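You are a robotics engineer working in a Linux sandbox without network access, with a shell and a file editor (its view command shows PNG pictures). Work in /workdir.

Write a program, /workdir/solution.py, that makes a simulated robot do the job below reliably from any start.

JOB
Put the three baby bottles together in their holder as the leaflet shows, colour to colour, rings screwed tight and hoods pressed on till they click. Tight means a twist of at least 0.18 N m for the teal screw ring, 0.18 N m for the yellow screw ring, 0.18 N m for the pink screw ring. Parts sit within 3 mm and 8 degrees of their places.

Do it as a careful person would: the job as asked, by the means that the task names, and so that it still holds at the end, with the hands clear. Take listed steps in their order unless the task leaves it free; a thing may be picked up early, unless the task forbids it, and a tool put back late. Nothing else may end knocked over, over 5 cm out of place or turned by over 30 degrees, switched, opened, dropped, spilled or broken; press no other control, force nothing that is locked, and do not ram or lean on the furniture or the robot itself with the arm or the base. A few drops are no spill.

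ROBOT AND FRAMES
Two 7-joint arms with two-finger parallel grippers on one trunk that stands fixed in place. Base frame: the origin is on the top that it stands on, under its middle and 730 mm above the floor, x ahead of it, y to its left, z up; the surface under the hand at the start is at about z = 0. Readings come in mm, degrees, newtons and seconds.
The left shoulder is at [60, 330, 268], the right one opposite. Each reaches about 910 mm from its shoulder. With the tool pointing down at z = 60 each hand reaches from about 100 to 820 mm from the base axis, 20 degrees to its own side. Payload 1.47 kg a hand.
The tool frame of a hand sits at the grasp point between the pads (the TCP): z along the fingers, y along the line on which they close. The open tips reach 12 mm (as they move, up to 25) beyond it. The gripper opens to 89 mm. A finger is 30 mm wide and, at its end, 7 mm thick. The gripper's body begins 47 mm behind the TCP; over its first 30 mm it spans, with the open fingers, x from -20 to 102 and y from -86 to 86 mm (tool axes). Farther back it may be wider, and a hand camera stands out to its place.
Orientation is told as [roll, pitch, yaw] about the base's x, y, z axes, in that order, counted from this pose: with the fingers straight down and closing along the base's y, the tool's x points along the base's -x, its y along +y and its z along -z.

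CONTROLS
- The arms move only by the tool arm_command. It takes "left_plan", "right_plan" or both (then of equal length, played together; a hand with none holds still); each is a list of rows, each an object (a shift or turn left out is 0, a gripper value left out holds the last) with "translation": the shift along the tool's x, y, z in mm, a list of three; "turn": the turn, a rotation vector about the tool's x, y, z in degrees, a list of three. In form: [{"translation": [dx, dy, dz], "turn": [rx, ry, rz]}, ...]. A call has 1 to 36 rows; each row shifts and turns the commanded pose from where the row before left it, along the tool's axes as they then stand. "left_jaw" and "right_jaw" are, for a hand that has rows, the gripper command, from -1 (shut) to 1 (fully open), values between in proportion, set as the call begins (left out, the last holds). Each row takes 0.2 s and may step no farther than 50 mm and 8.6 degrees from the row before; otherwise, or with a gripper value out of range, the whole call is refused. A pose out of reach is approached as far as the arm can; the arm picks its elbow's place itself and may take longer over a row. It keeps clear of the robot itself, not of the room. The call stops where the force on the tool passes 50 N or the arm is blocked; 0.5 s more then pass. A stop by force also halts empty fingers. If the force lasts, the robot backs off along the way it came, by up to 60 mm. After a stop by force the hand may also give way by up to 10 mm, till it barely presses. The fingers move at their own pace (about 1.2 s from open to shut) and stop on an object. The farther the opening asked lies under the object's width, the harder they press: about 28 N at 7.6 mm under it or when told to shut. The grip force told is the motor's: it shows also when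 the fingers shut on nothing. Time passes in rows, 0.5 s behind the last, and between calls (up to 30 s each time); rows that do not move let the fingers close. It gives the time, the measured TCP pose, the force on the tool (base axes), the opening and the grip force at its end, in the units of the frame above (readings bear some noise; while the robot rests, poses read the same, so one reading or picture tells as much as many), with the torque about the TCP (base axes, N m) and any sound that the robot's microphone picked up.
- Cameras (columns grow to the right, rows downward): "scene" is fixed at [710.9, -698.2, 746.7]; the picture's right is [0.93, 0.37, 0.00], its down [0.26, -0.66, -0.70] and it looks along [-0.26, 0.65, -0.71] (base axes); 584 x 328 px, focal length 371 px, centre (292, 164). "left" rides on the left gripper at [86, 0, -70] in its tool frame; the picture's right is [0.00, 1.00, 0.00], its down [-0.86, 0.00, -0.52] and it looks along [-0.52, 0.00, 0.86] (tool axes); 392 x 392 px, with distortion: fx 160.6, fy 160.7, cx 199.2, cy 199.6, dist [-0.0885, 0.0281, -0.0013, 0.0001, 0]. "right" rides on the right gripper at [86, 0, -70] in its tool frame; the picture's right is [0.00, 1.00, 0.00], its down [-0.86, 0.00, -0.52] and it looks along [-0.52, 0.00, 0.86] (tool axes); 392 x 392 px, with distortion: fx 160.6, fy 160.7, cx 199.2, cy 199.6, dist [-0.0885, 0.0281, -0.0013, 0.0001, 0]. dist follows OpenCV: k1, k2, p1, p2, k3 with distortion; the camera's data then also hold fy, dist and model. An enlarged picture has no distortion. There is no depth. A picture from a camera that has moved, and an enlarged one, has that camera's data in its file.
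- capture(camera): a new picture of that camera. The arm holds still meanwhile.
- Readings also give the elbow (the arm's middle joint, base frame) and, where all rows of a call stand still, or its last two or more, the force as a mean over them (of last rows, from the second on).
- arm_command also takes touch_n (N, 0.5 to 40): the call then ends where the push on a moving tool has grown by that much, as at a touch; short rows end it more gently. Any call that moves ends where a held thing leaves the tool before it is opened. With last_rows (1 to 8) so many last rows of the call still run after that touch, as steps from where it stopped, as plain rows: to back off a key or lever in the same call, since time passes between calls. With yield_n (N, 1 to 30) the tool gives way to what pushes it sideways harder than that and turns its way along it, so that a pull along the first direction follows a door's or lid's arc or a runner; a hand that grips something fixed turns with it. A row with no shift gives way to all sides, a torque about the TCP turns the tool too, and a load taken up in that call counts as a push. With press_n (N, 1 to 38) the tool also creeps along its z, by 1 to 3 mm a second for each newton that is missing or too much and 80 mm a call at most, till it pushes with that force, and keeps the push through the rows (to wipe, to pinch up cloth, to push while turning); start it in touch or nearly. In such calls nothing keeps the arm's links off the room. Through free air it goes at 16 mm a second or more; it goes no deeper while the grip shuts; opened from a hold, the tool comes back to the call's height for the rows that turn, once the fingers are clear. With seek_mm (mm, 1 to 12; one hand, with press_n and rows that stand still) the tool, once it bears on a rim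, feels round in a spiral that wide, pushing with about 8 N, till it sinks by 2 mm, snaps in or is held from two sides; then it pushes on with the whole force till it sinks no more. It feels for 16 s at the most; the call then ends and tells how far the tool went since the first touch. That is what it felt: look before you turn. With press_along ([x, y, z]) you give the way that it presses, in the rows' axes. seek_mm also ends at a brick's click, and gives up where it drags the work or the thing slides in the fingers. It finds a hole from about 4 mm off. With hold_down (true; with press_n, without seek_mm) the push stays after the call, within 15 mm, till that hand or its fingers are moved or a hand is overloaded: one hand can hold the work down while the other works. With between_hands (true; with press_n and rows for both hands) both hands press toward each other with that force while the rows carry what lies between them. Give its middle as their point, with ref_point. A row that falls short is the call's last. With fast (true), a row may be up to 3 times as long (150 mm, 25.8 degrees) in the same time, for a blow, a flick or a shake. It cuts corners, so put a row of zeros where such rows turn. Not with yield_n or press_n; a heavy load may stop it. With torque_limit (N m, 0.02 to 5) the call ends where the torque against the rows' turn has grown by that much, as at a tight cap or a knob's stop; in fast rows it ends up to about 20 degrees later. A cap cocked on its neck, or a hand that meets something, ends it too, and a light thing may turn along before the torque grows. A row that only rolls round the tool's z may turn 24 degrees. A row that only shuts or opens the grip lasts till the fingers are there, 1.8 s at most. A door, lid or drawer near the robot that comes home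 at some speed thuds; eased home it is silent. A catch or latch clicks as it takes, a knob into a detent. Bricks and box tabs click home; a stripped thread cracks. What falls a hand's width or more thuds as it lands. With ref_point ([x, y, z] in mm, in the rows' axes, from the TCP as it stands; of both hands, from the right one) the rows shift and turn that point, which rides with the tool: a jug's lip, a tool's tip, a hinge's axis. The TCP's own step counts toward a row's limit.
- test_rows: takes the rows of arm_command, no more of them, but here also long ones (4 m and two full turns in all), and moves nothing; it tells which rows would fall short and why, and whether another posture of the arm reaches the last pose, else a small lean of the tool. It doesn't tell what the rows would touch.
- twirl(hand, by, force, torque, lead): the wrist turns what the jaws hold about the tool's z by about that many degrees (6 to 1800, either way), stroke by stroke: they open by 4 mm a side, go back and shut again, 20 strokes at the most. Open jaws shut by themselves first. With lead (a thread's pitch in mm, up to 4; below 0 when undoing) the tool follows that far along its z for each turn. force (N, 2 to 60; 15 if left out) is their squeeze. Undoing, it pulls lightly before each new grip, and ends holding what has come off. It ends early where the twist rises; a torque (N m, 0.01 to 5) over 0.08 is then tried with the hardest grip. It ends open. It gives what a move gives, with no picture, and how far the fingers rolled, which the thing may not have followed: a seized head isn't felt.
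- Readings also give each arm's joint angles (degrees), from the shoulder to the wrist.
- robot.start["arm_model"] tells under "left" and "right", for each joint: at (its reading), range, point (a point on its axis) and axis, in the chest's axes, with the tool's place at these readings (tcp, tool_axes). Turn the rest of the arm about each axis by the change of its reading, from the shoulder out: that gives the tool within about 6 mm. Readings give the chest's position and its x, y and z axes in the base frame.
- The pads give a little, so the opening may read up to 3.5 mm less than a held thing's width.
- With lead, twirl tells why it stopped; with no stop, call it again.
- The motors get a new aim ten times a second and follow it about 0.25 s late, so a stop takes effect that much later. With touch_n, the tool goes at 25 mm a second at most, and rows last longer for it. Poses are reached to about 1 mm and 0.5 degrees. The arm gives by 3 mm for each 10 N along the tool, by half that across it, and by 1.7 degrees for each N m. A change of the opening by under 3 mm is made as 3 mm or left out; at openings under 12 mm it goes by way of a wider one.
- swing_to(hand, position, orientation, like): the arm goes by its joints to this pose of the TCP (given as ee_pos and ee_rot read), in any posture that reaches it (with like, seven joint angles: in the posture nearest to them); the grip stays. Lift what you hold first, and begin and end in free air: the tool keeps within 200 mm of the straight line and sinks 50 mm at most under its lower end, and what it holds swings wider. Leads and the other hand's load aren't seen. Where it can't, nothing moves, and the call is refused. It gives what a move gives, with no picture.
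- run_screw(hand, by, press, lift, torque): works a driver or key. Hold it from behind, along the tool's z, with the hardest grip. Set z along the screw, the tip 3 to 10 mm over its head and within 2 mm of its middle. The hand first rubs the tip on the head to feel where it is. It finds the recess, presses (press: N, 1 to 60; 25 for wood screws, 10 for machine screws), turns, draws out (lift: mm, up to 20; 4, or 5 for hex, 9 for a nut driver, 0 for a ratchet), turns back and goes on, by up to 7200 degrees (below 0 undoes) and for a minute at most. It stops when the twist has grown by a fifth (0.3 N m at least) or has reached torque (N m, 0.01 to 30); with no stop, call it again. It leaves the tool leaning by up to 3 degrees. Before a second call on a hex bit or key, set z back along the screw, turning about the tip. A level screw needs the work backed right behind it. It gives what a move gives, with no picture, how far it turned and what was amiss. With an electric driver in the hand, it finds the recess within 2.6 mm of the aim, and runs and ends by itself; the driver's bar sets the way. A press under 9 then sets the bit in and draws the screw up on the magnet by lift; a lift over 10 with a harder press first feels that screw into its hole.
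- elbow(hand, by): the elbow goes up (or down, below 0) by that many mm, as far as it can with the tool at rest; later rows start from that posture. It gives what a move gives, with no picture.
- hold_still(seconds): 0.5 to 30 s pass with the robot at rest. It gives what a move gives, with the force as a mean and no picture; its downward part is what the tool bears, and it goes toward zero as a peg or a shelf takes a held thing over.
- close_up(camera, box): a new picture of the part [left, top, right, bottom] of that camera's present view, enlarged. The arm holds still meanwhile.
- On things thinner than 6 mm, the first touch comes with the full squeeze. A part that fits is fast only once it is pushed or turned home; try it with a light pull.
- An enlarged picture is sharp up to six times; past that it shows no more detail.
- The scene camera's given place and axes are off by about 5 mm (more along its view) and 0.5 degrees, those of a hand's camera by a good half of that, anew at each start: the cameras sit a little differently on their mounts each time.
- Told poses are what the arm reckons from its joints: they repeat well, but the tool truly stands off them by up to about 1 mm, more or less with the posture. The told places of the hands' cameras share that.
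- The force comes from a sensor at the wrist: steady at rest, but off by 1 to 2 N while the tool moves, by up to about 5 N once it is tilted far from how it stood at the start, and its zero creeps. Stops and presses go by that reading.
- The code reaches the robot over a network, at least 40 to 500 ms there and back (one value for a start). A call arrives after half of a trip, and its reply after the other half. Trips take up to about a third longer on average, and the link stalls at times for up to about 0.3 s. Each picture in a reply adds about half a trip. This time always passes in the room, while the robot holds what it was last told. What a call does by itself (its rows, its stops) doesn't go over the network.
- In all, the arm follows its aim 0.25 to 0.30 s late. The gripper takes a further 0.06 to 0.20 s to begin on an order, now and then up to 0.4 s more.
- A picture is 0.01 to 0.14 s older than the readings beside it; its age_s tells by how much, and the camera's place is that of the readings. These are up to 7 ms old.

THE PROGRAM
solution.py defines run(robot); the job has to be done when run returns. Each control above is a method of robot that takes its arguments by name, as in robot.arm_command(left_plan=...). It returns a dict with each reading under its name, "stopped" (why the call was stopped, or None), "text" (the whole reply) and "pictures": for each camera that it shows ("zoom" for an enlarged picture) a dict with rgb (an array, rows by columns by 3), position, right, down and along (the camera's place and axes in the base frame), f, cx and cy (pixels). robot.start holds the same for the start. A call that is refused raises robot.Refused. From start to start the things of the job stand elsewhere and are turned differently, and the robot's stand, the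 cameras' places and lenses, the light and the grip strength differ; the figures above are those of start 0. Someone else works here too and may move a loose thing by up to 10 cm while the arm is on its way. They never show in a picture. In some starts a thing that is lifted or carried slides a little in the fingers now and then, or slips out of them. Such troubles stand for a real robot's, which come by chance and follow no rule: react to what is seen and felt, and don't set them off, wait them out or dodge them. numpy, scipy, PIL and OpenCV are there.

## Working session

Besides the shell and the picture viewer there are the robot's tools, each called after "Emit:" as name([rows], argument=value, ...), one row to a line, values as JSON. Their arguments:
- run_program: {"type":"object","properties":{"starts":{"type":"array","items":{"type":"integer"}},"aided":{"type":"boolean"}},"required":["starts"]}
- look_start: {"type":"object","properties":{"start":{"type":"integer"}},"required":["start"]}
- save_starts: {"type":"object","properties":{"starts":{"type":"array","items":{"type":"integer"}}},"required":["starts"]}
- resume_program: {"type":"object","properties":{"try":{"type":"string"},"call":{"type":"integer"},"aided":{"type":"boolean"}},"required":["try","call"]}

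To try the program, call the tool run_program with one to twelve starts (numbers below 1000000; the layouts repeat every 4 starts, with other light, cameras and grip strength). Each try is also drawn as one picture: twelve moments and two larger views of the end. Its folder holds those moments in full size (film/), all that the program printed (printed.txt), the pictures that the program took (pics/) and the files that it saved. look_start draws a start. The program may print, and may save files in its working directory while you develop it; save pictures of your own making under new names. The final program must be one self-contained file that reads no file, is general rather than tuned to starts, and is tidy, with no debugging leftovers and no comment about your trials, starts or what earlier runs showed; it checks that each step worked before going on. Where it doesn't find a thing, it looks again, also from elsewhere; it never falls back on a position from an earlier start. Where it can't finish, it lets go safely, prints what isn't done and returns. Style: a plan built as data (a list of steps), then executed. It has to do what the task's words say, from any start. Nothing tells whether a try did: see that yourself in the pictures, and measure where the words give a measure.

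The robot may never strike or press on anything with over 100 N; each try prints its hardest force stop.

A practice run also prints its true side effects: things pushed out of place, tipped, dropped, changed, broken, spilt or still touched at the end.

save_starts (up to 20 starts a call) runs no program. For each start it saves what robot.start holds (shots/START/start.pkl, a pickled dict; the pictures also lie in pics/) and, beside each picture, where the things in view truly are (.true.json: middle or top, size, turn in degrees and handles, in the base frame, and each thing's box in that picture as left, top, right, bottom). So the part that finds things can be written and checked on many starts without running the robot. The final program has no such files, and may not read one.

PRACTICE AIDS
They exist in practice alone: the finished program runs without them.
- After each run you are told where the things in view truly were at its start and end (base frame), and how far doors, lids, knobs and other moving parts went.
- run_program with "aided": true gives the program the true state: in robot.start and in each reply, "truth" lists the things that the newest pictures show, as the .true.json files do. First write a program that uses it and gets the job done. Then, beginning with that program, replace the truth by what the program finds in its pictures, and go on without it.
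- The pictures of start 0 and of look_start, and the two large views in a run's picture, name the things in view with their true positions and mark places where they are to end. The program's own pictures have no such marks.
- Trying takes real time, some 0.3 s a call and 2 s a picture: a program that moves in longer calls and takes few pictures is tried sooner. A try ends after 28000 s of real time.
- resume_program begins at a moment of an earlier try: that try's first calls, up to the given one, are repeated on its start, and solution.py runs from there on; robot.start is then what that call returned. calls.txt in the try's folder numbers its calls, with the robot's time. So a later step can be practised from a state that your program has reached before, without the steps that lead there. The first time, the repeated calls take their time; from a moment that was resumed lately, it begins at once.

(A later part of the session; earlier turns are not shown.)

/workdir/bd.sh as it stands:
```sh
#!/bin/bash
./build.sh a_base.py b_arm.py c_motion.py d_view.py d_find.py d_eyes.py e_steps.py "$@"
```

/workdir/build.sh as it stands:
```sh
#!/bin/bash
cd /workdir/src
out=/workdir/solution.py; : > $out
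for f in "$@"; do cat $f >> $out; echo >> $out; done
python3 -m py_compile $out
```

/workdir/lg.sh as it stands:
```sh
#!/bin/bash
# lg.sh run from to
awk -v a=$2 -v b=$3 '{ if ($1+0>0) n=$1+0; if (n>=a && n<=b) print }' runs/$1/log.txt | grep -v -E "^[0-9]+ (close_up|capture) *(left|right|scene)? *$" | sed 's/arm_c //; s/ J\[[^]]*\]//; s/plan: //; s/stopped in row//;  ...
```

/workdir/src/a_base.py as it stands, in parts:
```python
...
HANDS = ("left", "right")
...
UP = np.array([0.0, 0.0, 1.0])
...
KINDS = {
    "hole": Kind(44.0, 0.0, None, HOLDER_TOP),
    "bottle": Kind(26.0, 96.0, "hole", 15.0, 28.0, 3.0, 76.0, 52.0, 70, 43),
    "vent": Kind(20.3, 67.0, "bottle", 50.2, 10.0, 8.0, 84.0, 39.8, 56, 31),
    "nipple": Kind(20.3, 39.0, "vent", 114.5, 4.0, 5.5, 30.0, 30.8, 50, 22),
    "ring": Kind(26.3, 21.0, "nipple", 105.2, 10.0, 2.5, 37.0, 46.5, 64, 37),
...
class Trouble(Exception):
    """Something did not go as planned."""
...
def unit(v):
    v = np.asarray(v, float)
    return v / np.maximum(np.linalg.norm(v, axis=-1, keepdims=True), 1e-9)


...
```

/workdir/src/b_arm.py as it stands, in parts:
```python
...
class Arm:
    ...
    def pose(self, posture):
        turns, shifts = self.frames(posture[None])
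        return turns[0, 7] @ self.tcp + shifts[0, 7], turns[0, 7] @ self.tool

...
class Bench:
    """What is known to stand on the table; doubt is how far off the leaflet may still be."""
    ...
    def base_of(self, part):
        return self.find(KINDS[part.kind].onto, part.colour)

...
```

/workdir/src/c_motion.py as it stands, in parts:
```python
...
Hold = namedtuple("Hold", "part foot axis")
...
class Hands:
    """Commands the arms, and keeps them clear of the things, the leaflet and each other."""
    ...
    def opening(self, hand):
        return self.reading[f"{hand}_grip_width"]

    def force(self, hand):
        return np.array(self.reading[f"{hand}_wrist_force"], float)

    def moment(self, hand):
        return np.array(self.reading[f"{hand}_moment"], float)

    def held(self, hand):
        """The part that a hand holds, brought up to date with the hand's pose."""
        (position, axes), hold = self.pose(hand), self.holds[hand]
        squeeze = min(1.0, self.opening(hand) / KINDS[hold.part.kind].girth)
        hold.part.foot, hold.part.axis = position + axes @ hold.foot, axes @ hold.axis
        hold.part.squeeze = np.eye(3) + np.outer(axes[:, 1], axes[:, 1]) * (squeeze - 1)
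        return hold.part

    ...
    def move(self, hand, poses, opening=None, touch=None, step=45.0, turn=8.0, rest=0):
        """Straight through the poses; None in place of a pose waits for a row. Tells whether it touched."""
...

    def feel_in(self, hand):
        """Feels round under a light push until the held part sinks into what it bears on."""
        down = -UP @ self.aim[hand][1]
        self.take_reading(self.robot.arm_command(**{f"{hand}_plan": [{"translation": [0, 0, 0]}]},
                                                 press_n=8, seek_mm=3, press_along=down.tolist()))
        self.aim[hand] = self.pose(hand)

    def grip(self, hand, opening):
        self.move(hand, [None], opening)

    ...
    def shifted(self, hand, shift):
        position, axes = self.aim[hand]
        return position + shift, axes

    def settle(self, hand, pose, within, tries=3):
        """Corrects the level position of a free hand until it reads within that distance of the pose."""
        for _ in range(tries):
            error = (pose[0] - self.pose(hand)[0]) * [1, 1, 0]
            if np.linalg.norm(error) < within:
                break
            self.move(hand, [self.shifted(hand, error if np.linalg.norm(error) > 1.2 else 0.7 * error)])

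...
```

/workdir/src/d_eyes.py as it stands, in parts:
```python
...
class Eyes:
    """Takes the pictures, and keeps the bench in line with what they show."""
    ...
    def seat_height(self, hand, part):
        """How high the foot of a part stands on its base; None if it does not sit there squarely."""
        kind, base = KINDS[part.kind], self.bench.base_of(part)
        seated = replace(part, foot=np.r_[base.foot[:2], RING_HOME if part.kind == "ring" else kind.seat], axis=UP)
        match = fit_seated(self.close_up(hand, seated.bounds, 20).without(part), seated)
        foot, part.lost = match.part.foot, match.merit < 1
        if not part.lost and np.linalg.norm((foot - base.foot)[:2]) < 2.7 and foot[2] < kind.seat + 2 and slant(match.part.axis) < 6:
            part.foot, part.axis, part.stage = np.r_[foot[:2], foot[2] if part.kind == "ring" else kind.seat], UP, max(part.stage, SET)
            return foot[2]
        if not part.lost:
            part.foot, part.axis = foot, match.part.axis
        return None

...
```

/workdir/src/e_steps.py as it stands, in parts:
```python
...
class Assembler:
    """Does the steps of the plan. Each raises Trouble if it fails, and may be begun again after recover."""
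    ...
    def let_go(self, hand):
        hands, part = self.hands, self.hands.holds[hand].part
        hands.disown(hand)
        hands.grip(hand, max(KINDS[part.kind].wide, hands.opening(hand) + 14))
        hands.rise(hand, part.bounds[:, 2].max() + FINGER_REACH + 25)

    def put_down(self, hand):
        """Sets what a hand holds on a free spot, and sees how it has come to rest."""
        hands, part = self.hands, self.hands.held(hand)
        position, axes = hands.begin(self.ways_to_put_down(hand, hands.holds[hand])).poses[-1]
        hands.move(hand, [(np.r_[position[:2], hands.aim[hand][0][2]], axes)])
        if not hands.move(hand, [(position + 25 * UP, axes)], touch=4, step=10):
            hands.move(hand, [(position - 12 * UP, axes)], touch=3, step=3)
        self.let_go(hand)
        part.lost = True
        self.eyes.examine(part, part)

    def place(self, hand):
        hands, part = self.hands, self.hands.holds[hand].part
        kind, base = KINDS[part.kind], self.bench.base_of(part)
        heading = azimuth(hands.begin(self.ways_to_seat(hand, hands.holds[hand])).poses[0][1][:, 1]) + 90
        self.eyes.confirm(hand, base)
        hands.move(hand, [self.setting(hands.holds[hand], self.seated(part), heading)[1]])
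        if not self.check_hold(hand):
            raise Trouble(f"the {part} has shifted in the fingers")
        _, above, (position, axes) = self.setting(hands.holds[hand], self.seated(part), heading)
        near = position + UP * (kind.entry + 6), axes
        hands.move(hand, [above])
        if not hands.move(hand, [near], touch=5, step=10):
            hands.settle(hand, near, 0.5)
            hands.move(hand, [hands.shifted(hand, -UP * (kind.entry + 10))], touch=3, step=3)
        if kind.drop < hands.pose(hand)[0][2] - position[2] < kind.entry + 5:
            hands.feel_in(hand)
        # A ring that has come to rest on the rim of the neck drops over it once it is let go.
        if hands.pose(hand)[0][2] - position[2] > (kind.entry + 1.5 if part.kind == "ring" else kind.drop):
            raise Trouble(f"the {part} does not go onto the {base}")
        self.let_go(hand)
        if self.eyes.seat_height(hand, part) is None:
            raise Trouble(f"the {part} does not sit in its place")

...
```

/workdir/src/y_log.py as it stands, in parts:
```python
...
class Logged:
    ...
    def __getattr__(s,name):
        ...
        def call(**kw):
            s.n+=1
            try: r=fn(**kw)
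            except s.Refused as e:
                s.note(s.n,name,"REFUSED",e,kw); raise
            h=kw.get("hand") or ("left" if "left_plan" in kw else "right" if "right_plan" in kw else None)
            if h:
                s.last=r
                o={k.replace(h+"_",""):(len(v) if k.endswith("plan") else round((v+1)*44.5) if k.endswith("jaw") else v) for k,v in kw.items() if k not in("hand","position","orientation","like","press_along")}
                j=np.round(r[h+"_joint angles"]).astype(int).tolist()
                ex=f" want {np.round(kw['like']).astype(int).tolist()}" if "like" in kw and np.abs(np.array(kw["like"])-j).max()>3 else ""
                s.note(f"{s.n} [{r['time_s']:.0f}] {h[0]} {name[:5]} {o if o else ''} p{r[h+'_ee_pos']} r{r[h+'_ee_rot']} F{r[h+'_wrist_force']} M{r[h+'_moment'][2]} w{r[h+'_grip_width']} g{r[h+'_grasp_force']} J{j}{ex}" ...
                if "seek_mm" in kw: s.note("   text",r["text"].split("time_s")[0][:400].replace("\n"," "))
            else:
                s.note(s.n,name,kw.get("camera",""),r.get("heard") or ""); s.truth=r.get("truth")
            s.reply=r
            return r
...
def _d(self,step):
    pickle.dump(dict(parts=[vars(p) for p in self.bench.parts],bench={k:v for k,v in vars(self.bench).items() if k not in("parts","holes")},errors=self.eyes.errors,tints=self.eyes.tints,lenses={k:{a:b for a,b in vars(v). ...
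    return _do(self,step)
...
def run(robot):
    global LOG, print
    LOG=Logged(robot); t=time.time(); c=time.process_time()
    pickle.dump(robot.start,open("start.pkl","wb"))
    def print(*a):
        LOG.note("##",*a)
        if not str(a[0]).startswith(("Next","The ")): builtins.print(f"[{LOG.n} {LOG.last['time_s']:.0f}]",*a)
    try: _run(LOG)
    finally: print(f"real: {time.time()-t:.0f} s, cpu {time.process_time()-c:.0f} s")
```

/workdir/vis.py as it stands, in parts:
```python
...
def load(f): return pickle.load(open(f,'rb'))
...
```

View /workdir/runs/028_start2/film.png

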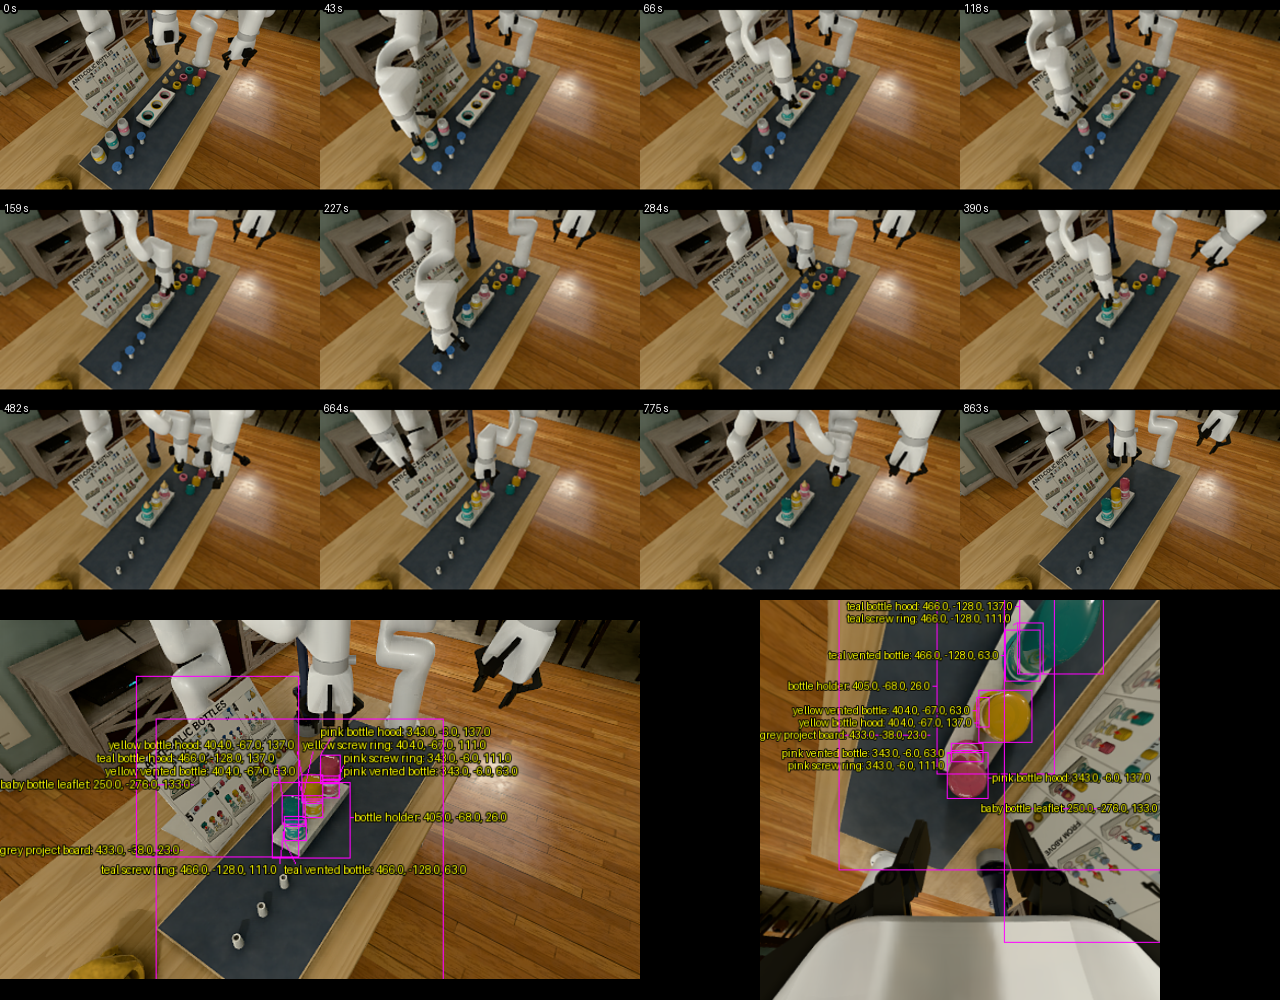

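```bash
cd /workdir; ./lg.sh 028_start2 34 42 220; ./lg.sh 028_start2 54 64 220; ./lg.sh 028_start2 78 92 420;  ./lg.sh 028_start2 104 110 220; ./lg.sh 028_start2 366 375 220; sed -n '86p;62p' runs/028_start2/calls.txt
```

```text
34 [55] r swing  p[489.7,-172.2,139.8] r[0.2,0.4,-60.3] F[0.4,-0.1,-0.4] M0.0 w51.9 g22.8 want [30,4,-10,128,1,48,-101]  
   fit_resting hole teal m 2.48 at [464.7, -125.9, 43.1] tilt 0 az 20 err [-0.1, 0.9, 0.1] true tilt 0 yaw 135.0
36 [57] r {2} p[463.8,-127.3,140.5] r[0.2,0.4,-60.2] F[0.2,-0.2,-0.3] M0.01 w51.9 g22.6  
   fit_held bottle teal m 2.07 at [463.8, -126.1, 64.2] tilt 0 az -42 err [-0.1, 1.8, 0.2] true tilt 1 yaw 149.0
38 [58] r {1} p[464.5,-127.1,141.1] r[0.2,0.4,-60.2] F[0.2,-0.5,-0.5] M0.0 w51.9 g22.6  
39 [60] r {2,touch_n: 5} p[464.7,-126.8,125.6] r[0.2,0.4,-60.2] F[-0.1,0.0,-0.4] M0.02 w51.9 g22.9  
40 [63] r {13,touch_n: 3} p[464.1,-126.7,91.5] r[0.2,0.4,-60.2] F[0.1,-0.2,0.6] M0.0 w51.9 g22.7  13 (right hand): TOUCH
41 [65] r {1,jaw: 70} p[464.1,-126.7,91.5] r[0.2,0.4,-60.2] F[0.2,-0.4,-0.2] M0.0 w70.0 g0.1  
42 [66] r {2} p[463.7,-127.3,161.4] r[0.3,0.4,-60.3] F[0.2,0.1,0.0] M0.01 w70.0 g0.1  
54 [82] r swing  p[428.7,-110.9,220.5] r[0.5,0.3,-60.1] F[0.2,-0.3,-0.6] M0.0 w50.0 g28.0  
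55 [84] r swing  p[429.5,-111.7,209.1] r[0.3,0.4,-60.0] F[0.1,-0.1,-0.8] M0.01 w50.0 g27.4  
   fit_resting hole yellow m 2.37 at [404.2, -65.8, 43.1] tilt 0 az 25 err [0.2, 0.2, 0.1] true tilt 0 yaw 135.0
57 [85] r {2} p[404.6,-67.2,208.4] r[0.2,0.3,-60.0] F[0.3,-0.1,-0.6] M0.01 w50.0 g27.2  
   fit_held bottle yellow m 2.15 at [403.7, -65.6, 133.6] tilt 0 az -2 err [-0.2, 1.4, -0.4] true tilt 1 yaw 165.0
59 [87] r {1} p[404.8,-67.2,207.9] r[0.2,0.4,-60.0] F[0.2,-0.1,-0.6] M0.0 w50.0 g27.5  
60 [91] r {9,touch_n: 5} p[404.5,-67.3,124.3] r[0.2,0.4,-60.0] F[0.2,-0.1,-0.5] M0.01 w50.0 g27.6  
61 [93] r {13,touch_n: 3} p[404.4,-67.1,114.9] r[0.2,0.4,-60.0] F[0.3,-0.3,-0.6] M0.0 w50.0 g27.3  5 (right hand): TOUCH
62 [111] r {1,press_n: 8,seek_mm: 3} p[405.4,-65.5,91.3] r[0.3,-0.7,-61.2] F[-0.7,-5.4,10.6] M0.09 w50.0 g27.5  
   text 
63 [113] r {1,jaw: 70} p[405.3,-65.7,91.3] r[0.2,-0.6,-61.2] F[0.3,-0.2,-0.4] M0.0 w70.4 g0.1  
64 [114] r {2} p[402.3,-63.9,158.1] r[0.7,-1.0,-60.2] F[0.6,0.1,-0.3] M-0.01 w70.4 g0.2  
78 [135] r {2} p[345.4,-5.9,208.7] r[0.2,0.5,-60.2] F[0.1,-0.2,-0.4] M0.0 w51.9 g23.8  
   fit_held bottle pink m 2.15 at [345.6, -5.1, 132.8] tilt 0 az -95 err [-0.4, 0.8, -0.2] true tilt 1 yaw -150.0
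80 [137] r {1} p[345.6,-5.3,208.5] r[0.2,0.5,-60.2] F[0.3,0.0,-0.4] M0.01 w51.9 g24.3  
81 [141] r {9,touch_n: 5} p[346.4,-5.3,125.2] r[0.2,0.5,-60.2] F[0.4,0.1,-0.3] M0.0 w51.9 g23.8  
82 [142] r {1} p[345.0,-5.2,125.2] r[0.2,0.5,-60.2] F[0.0,0.1,-0.5] M0.01 w51.9 g23.5  
83 [143] r {1} p[344.9,-6.1,124.9] r[0.2,0.6,-60.2] F[0.3,0.0,-0.6] M0.0 w51.9 g23.9  
84 [144] r {1} p[346.4,-5.3,124.9] r[0.2,0.6,-60.2] F[0.3,0.0,-0.3] M0.0 w51.9 g23.9  
85 [146] r {13,touch_n: 3} p[346.2,-5.1,115.0] r[0.2,0.6,-60.2] F[0.0,0.2,0.3] M0.0 w51.9 g23.6  5 (right hand): TOUCH
86 [159] r {1,press_n: 8,seek_mm: 3} p[341.5,-7.8,90.8] r[0.5,0.4,-59.2] F[0.1,-0.4,0.5] M0.02 w51.9 g23.6  1 (right hand): it sank and bears again, or is held from two sides
   text 
87 [161] r {1,jaw: 70} p[341.5,-7.8,90.8] r[0.5,0.4,-59.2] F[0.0,0.1,0.2] M0.0 w70.0 g0.1  
88 [162] r {2} p[341.7,-7.9,161.0] r[0.6,0.4,-59.2] F[0.4,0.1,0.1] M-0.02 w70.0 g0.0  
   fit_seated bottle pink m 1.76 at [343.0, -7.5, 14.9] tilt 0 az 75 err [-0.0, 0.6, -0.1] true tilt 0 yaw -149.0
## Trouble: the pink bottle does not sit in its place.
90 [164] r {1} p[341.1,-7.9,176.0] r[0.5,0.4,-59.2] F[0.2,0.0,-0.3] M0.0 w70.0 g0.1  
## Next: stand the pink bottle in its hole.
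91 [166] r swing  p[380.1,-44.1,158.4] r[0.0,0.1,-45.0] F[0.0,-0.1,-0.1] M0.0 w70.0 g0.1  
   fit_resting bottle pink m 1.72 at [342.5, -7.8, 14.7] tilt 0 az 75 err [-0.4, 0.3, -0.3] true tilt 0 yaw -149.0
104 [184] r {9,touch_n: 5} p[342.1,-9.1,125.4] r[0.3,0.5,-59.9] F[0.3,0.2,-0.5] M0.0 w50.4 g27.5  
105 [185] r {1} p[342.2,-9.0,125.6] r[0.3,0.5,-59.9] F[0.3,0.2,-0.4] M0.0 w50.4 g27.5  
106 [186] r {1} p[342.4,-7.9,125.4] r[0.3,0.5,-59.9] F[0.3,0.2,-0.4] M0.0 w50.4 g27.3  
107 [187] r {1} p[342.5,-8.0,125.3] r[0.3,0.5,-59.9] F[0.2,0.3,-0.4] M0.0 w50.4 g27.2  
108 [190] r {13,touch_n: 3} p[341.6,-8.3,91.2] r[0.2,0.5,-59.9] F[-0.1,0.1,0.3] M-0.01 w50.4 g27.9  13 (right hand): TOUCH
109 [192] r {1,jaw: 70} p[341.7,-8.3,91.1] r[0.2,0.5,-59.9] F[0.2,0.2,-0.1] M-0.01 w69.6 g0.0  
110 [193] r {2} p[341.2,-8.2,161.1] r[0.4,0.5,-59.8] F[0.3,0.3,0.2] M-0.01 w69.6 g0.0  
   fit_resting nipple pink m 1.79 at [343.5, -8.4, 114.5] tilt 0 az -134 err [0.5, -0.4, -1.0] true tilt 0 yaw 60.0
367 [600] r {2} p[343.6,-7.3,212.1] r[0.0,0.5,165.1] F[0.8,0.1,-0.2] M0.0 w45.6 g27.7  
   fit_held ring pink m 1.89 at [343.2, -7.3, 175.1] tilt 0 az 160 err [1.2, -0.3, 0.6] true tilt 0 yaw -30.0
369 [602] r {1} p[344.0,-7.7,212.8] r[0.0,0.5,165.1] F[0.8,0.1,-0.3] M0.01 w45.6 g27.6  
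370 [605] r {6,touch_n: 5} p[344.4,-8.2,158.5] r[0.0,0.5,165.1] F[0.7,0.1,-0.1] M0.01 w45.6 g27.5  
371 [607] r {7,touch_n: 3} p[344.3,-8.0,148.1] r[0.0,0.5,165.2] F[0.7,0.1,0.3] M0.02 w45.6 g27.2  6 (right hand): TOUCH
372 [624] r {1,press_n: 8,seek_mm: 3} p[347.1,-8.2,147.8] r[-0.1,0.4,165.6] F[-1.0,0.1,8.8] M-0.03 w45.6 g27.0  
   text 
373 [626] r {1,jaw: 64} p[346.9,-8.2,147.7] r[0.0,0.4,165.6] F[0.7,0.2,0.0] M0.01 w63.6 g0.0  
374 [627] r {1} p[347.0,-9.9,177.3] r[-0.1,0.5,165.1] F[0.8,0.4,0.0] M0.01 w63.6 g0.0  
   fit_seated ring pink m 1.82 at [343.4, -6.4, 106.0] tilt 0 az 56 err [0.4, -0.4, -0.5] true tilt 0 yaw -33.0
## Next: screw the pink ring down.
62 111.4 s arm_command
86 159.4 s arm_command
```

```bash
cd /workdir; cat > src/z_exp.py <<'E'
def run(robot):
    H=Hands(robot,Bench()); h="right"
    def show(tag):
        print(tag,np.round(H.pose(h)[0],1),H.reading[h+"_ee_rot"],"F",H.force(h),"M",H.moment(h),H.opening(h))
    show("start")
    for k in range(4):
        H.move(h,[H.shifted(h,UP*3)],rest=2); show("up")
        F0,M0=H.force(h),H.moment(h)
        for j in range(6):
            H.move(h,[H.shifted(h,-UP*(3 if j==0 else 1.0))],rest=2); show("down")
            F,M=H.force(h)-F0,H.moment(h)-M0
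            if F[2]>4.5: break
        else:
            print("went in"); break
        r=np.cross(F,M)/(F@F)*1000; print("  contact",np.round(r,1))
        top=H.aim[h][0][2]
        H.move(h,[H.shifted(h,UP*(j+0.5)),H.shifted(h,UP*(j+0.5)-1.5*unit(r*[1,1,0]))],rest=1); show("shifted")
        t=H.move(h,[H.shifted(h,-UP*8)],touch=3,step=3); show(f"try {t}")
        if not t: break
E
./build.sh a_base.py b_arm.py c_motion.py z_exp.py
```

```text
(no output)
```

Emit:
resume_program(try="runs/028_start2", call=61)

```text
start 2: the program ran to its end; ended at 101 s after 6 calls; force stops 0; side effects: wb bottle yellow is still touched; picture: runs/029_start2/film.png
truly, at the start (base frame, mm): bottle holder middle [404.0, -66.0, 26.0], turned 135.0 degrees; teal vented bottle middle [577.0, -317.0, 57.0], turned 135.0 degrees; vent tube middle [595.0, -179.0, 43.0], turned 135.0 degrees; bottle nipple middle [200.0, 34.0, 29.0], turned 135.0 degrees; yellow vented bottle middle [637.0, -377.0, 57.0], turned 135.0 degrees; vent tube middle [655.0, -240.0, 43.0], turned 135.0 degrees; bottle nipple middle [140.0, 94.0, 29.0], turned 135.0 degrees; pink vented bottle middle [517.0, -257.0, 57.0], turned 135.0 degrees; vent tube middle [715.0, -300.0, 43.0], turned 135.0 degrees; bottle nipple middle [80.0, 154.0, 29.0], turned 135.0 degrees; teal screw ring middle [140.0, 214.0, 20.0], turned 45.0 degrees; teal bottle hood middle [324.0, 157.0, 33.0], turned 45.0 degrees; yellow screw ring middle [260.0, 94.0, 20.0], turned 45.0 degrees; yellow bottle hood middle [264.0, 217.0, 33.0], turned 45.0 degrees; pink screw ring middle [200.0, 154.0, 20.0], turned 45.0 degrees; pink bottle hood middle [204.0, 278.0, 33.0], turned 45.0 degrees
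truly, at the end (base frame, mm): bottle holder middle [404.0, -66.0, 26.0], turned 135.0 degrees; teal vented bottle middle [465.0, -127.0, 63.0], turned 149.0 degrees; vent tube middle [595.0, -179.0, 43.0], turned 135.0 degrees; bottle nipple middle [200.0, 34.0, 29.0], turned 135.0 degrees; yellow vented bottle middle [405.0, -66.0, 80.0], turned 165.0 degrees; vent tube middle [655.0, -240.0, 43.0], turned 135.0 degrees; bottle nipple middle [140.0, 94.0, 29.0], turned 135.0 degrees; pink vented bottle middle [517.0, -257.0, 57.0], turned 135.0 degrees; vent tube middle [715.0, -300.0, 43.0], turned 135.0 degrees; bottle nipple middle [80.0, 154.0, 29.0], turned 135.0 degrees; teal screw ring middle [140.0, 214.0, 20.0], turned 45.0 degrees; teal bottle hood middle [324.0, 157.0, 33.0], turned 45.0 degrees; yellow screw ring middle [260.0, 94.0, 20.0], turned 45.0 degrees; yellow bottle hood middle [264.0, 217.0, 33.0], turned 45.0 degrees; pink screw ring middle [200.0, 154.0, 20.0], turned 45.0 degrees; pink bottle hood middle [204.0, 278.0, 33.0], turned 45.0 degrees
start [404.5 -67.2 114.8] [0.2, 0.4, -60.0] F [ 0.3 -0.3 -0.6] M [0.04 0.05 0.  ] 50.0
up [404.8 -67.2 117.9] [0.3, 0.4, -60.0] F [ 0.3  0.  -0.4] M [0.01 0.04 0.  ] 50.0
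down [404.5 -67.1 115.5] [0.3, 0.4, -60.0] F [ 0.5 -0.2 -0.7] M [0.03 0.09 0.  ] 50.0
down [404.7 -66.9 115.2] [0.3, 0.3, -60.0] F [0.4 0.4 1.8] M [-0.01  0.01  0.01] 50.0
down [404.8 -66.7 115.2] [0.3, 0.2, -60.0] F [-0.6 -0.3  4.9] M [-0.07  0.06 -0.01] 50.0
  contact [ -3.6 -14.9  -1.4]
shifted [404.7 -65.7 116.2] [0.2, 0.4, -60.0] F [ 0.4 -0.4 -0.5] M [0.06 0.06 0.  ] 50.0
try False [404.5 -65.7 107.7] [0.2, 0.4, -60.0] F [ 0.4 -0.2 -0.4] M [0.04 0.06 0.  ] 50.0
```

Emit:
resume_program(try="runs/028_start2", call=85)

```text
start 2: the program ran to its end; ended at 178 s after 24 calls; force stops 0; side effects: wb bottle pink is still touched; picture: runs/030_start2/film.png
truly, at the start (base frame, mm): bottle holder middle [404.0, -66.0, 26.0], turned 135.0 degrees; teal vented bottle middle [577.0, -317.0, 57.0], turned 135.0 degrees; vent tube middle [595.0, -179.0, 43.0], turned 135.0 degrees; bottle nipple middle [200.0, 34.0, 29.0], turned 135.0 degrees; yellow vented bottle middle [637.0, -377.0, 57.0], turned 135.0 degrees; vent tube middle [655.0, -240.0, 43.0], turned 135.0 degrees; bottle nipple middle [140.0, 94.0, 29.0], turned 135.0 degrees; pink vented bottle middle [517.0, -257.0, 57.0], turned 135.0 degrees; vent tube middle [715.0, -300.0, 43.0], turned 135.0 degrees; bottle nipple middle [80.0, 154.0, 29.0], turned 135.0 degrees; teal screw ring middle [140.0, 214.0, 20.0], turned 45.0 degrees; teal bottle hood middle [324.0, 157.0, 33.0], turned 45.0 degrees; yellow screw ring middle [260.0, 94.0, 20.0], turned 45.0 degrees; yellow bottle hood middle [264.0, 217.0, 33.0], turned 45.0 degrees; pink screw ring middle [200.0, 154.0, 20.0], turned 45.0 degrees; pink bottle hood middle [204.0, 278.0, 33.0], turned 45.0 degrees
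truly, at the end (base frame, mm): bottle holder middle [406.0, -66.0, 26.0], turned 135.0 degrees; teal vented bottle middle [466.0, -127.0, 63.0], turned 149.0 degrees; vent tube middle [595.0, -179.0, 43.0], turned 135.0 degrees; bottle nipple middle [200.0, 34.0, 29.0], turned 135.0 degrees; yellow vented bottle middle [406.0, -66.0, 63.0], turned 163.0 degrees; vent tube middle [655.0, -240.0, 43.0], turned 135.0 degrees; bottle nipple middle [140.0, 94.0, 29.0], turned 135.0 degrees; pink vented bottle middle [347.0, -2.0, 88.0], turned -150.0 degrees; vent tube middle [715.0, -300.0, 43.0], turned 135.0 degrees; bottle nipple middle [80.0, 154.0, 29.0], turned 135.0 degrees; teal screw ring middle [140.0, 214.0, 20.0], turned 45.0 degrees; teal bottle hood middle [324.0, 157.0, 33.0], turned 45.0 degrees; yellow screw ring middle [260.0, 94.0, 20.0], turned 45.0 degrees; yellow bottle hood middle [264.0, 217.0, 33.0], turned 45.0 degrees; pink screw ring middle [200.0, 154.0, 20.0], turned 45.0 degrees; pink bottle hood middle [204.0, 278.0, 33.0], turned 45.0 degrees
start [346.3  -5.  114.8] [0.2, 0.6, -60.2] F [0.  0.2 0.3] M [0.01 0.03 0.  ] 51.9
up [346.3  -6.1 117.5] [0.2, 0.6, -60.2] F [ 0.4  0.  -0.8] M [0.   0.06 0.  ] 51.9
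down [346.1  -6.1 115.4] [0.2, 0.6, -60.2] F [ 0.3  0.  -0.6] M [0.   0.06 0.  ] 51.9
down [346.   -5.6 115. ] [0.2, 0.5, -60.2] F [-0.5  0.5  2.2] M [-0.04  0.04  0.  ] 51.9
down [346.   -5.4 115. ] [0.2, 0.4, -60.2] F [-1.2  0.1  4.5] M [-0.13  0.06 -0.03] 51.9
  contact [ -0.1 -24.    0.4]
shifted [346.3  -4.8 115.7] [0.2, 0.5, -60.2] F [ 0.3 -0.2 -0.4] M [0.02 0.05 0.  ] 51.9
try True [345.9  -4.1 114.8] [0.2, 0.6, -60.2] F [0.  0.2 0.2] M [0.   0.01 0.  ] 51.9
up [345.7  -4.5 117.8] [0.2, 0.6, -60.2] F [ 0.2  0.2 -0.4] M [-0.02  0.03  0.  ] 51.9
down [346.1  -4.2 114.8] [0.3, 0.5, -60.2] F [0.  0.1 0.6] M [-0.02  0.02  0.  ] 51.9
down [346.1  -4.2 114.8] [0.3, 0.5, -60.2] F [-0.5 -0.5  2.6] M [-0.02  0.03 -0.02] 51.9
down [346.2  -4.  114.8] [0.3, 0.4, -60.2] F [-1.3 -0.9  4.7] M [-0.09  0.01 -0.04] 51.9
  contact [  5.  -14.1  -1.6]
shifted [345.2  -2.6 115.5] [0.2, 0.6, -60.2] F [ 0.   0.2 -0.6] M [-0.03  0.01  0.  ] 51.9
try True [345.4  -2.9 114.7] [0.2, 0.5, -60.2] F [ 0.2 -0.2 -0.2] M [0.   0.05 0.  ] 51.9
up [345.7  -2.7 118.2] [0.2, 0.6, -60.2] F [ 0.2  0.1 -0.3] M [-0.01  0.04 -0.01] 51.9
down [345.6  -3.  114.8] [0.2, 0.5, -60.2] F [ 0.4  0.2 -0.2] M [-0.03  0.07  0.  ] 51.9
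down [345.6  -3.  114.9] [0.2, 0.6, -60.2] F [-0.6 -1.1  2.6] M [0.02 0.06 0.01] 51.9
down [345.7  -3.  114.8] [0.2, 0.6, -60.2] F [-1.  -1.8  4.9] M [-0.02  0.12  0.02] 51.9
  contact [-14.7  -0.5  -3.6]
shifted [346.5  -3.2 115.4] [0.2, 0.6, -60.2] F [ 0.2 -0.1 -0.5] M [ 0.02  0.04 -0.01] 51.9
try True [346.4  -3.  115.4] [0.2, 0.6, -60.2] F [0. 0. 0.] M [0.   0.05 0.  ] 51.9
up [346.7  -2.7 118.6] [0.2, 0.6, -60.2] F [ 0.4  0.  -0.4] M [-0.01  0.06 -0.01] 51.9
down [346.7  -2.7 115.8] [0.2, 0.6, -60.2] F [-0.1 -0.6  1.5] M [0.   0.07 0.  ] 51.9
down [346.7  -2.7 115.7] [0.2, 0.6, -60.2] F [-0.4 -0.7  2.5] M [-0.03  0.07  0.  ] 51.9
down [346.6  -2.7 115.7] [0.2, 0.6, -60.2] F [-1.3 -1.5  4.6] M [-0.05  0.07  0.  ] 51.9
  contact [-2.2 -6.1 -2.6]
shifted [346.6  -1.7 116.1] [-0.1, 0.3, -60.2] F [-0.4 -2.5  0.5] M [-0.13  0.12 -0.02] 51.9
try True [346.6  -1.6 116.1] [-0.1, 0.3, -60.2] F [ 0.3 -0.3 -0.2] M [-0.06  0.08  0.  ] 51.9
```

```bash
cd /workdir; python3 - <<'E'
import re
p='src/c_motion.py'; s=open(p).read()
a=s.index('    def feel_in(self, hand):'); b=s.index('    def grip(self, hand, opening):')
s=s[:a]+'''    def bearing_side(self, hand):
        """The side on which the foot of a held part bears, felt under a light push. Ends just clear of it."""
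        self.move(hand, [self.shifted(hand, -2.2 * UP)], rest=2)
        force, moment, lever = self.force(hand), self.moment(hand), self.held(hand).foot - self.pose(hand)[0]
        self.move(hand, [self.shifted(hand, 4.5 * UP)], rest=2)
        return unit(np.cross(UP, 1000 * (moment - self.moment(hand)) - np.cross(lever, force - self.force(hand))))

'''+s[b:]
open(p,'w').write(s)
p='src/e_steps.py'; s=open(p).read()
a=s.index('        if not hands.move(hand, [near], touch=5, step=10):'); b=s.index('        self.let_go(hand)\n        if self.eyes.seat_height')
s=s[:a]+'''        if hands.move(hand, [near], touch=5, step=10):
            raise Trouble(f"the {part} met something over the {base}")
        hands.settle(hand, near, 0.5)
        self.ease_on(hand, position[2])
'''+s[b:]
a=s.index('    def place(self, hand):')
s=s[:a]+'''    def ease_on(self, hand, height):
        """Lowers a held part until the hand is at this height; where it catches on a rim, it is shifted off that."""
        hands, part = self.hands, self.hands.holds[hand].part
        kind, goes_inside = KINDS[part.kind], part.kind in ("bottle", "vent")
        for _ in range(8):
            hands.move(hand, [hands.shifted(hand, UP * (height - 4 - hands.aim[hand][0][2]))], touch=3, step=3)
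            if hands.pose(hand)[0][2] < height + kind.drop:
                return
            side = hands.bearing_side(hand)
            hands.move(hand, [hands.shifted(hand, side * (-1.2 if goes_inside else 1.2))])
        raise Trouble(f"the {part} does not go onto the {self.bench.base_of(part)}")

'''+s[a:]
open(p,'w').write(s)
p='src/d_eyes.py'; s=open(p).read()
s=s.replace("np.linalg.norm((foot - base.foot)[:2]) < 2.7","np.linalg.norm((foot - base.foot)[:2]) < 4")
open(p,'w').write(s)
p='src/y_log.py'; s=open(p).read()
s=s.replace("M{r[h+'_moment'][2]}","M{r[h+'_moment']}").replace("s.n=0;","s.n=globals().get('N0',0);")
s=s.replace('''    pickle.dump(robot.start,open("start.pkl","wb"))
''','''    pickle.dump(globals().get("START0",robot.start),open("start.pkl","wb"))
''')
open(p,'w').write(s)
E
cat > src/y_resume.py <<'E'
RUN,N0="/workdir/runs/@RUN@",@N@
START0=pickle.load(open(RUN+"/start.pkl","rb"))
def _init(self,robot):
    D=pickle.load(open(f"{RUN}/s{N0:04d}.pkl","rb"))
    class R0: start=START0
    self.bench=Bench(); self.hands=Hands(R0,self.bench); self.eyes=Eyes(R0,self.hands,self.bench)
    self.hands.robot=self.eyes.robot=robot; self.hands.reading=robot.start; self.hands.aim={h:self.hands.pose(h) for h in HANDS}
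    for p,v in zip(self.bench.parts,D["parts"]): vars(p).update(v)
    vars(self.bench).update(D["bench"]); self.eyes.errors=D["errors"]; self.eyes.tints=D["tints"]; self.surveyed=D["surveyed"]
    for h,v in D.get("holds",{}).items():
        if v: self.hands.holds[h]=Hold(self.bench.parts[v[0]],v[1],v[2])
Assembler.__init__=_init
E
sed -i 's/surveyed=self.surveyed),open/surveyed=self.surveyed,holds={h:v and (self.bench.parts.index(v.part),v.foot,v.axis) for h,v in self.hands.holds.items()}),open/' src/y_log.py
cat > rs.sh <<'E'
#!/bin/bash
# rs.sh run call [extra files]
sed "s/@RUN@/$1/; s/@N@/$2/" src/y_resume.py > src/y_resume_now.py; shift; shift
./bd.sh y_log.py y_resume_now.py "$@"
E
chmod +x rs.sh; ./bd.sh y_log.py
```

```text
(no output)
```

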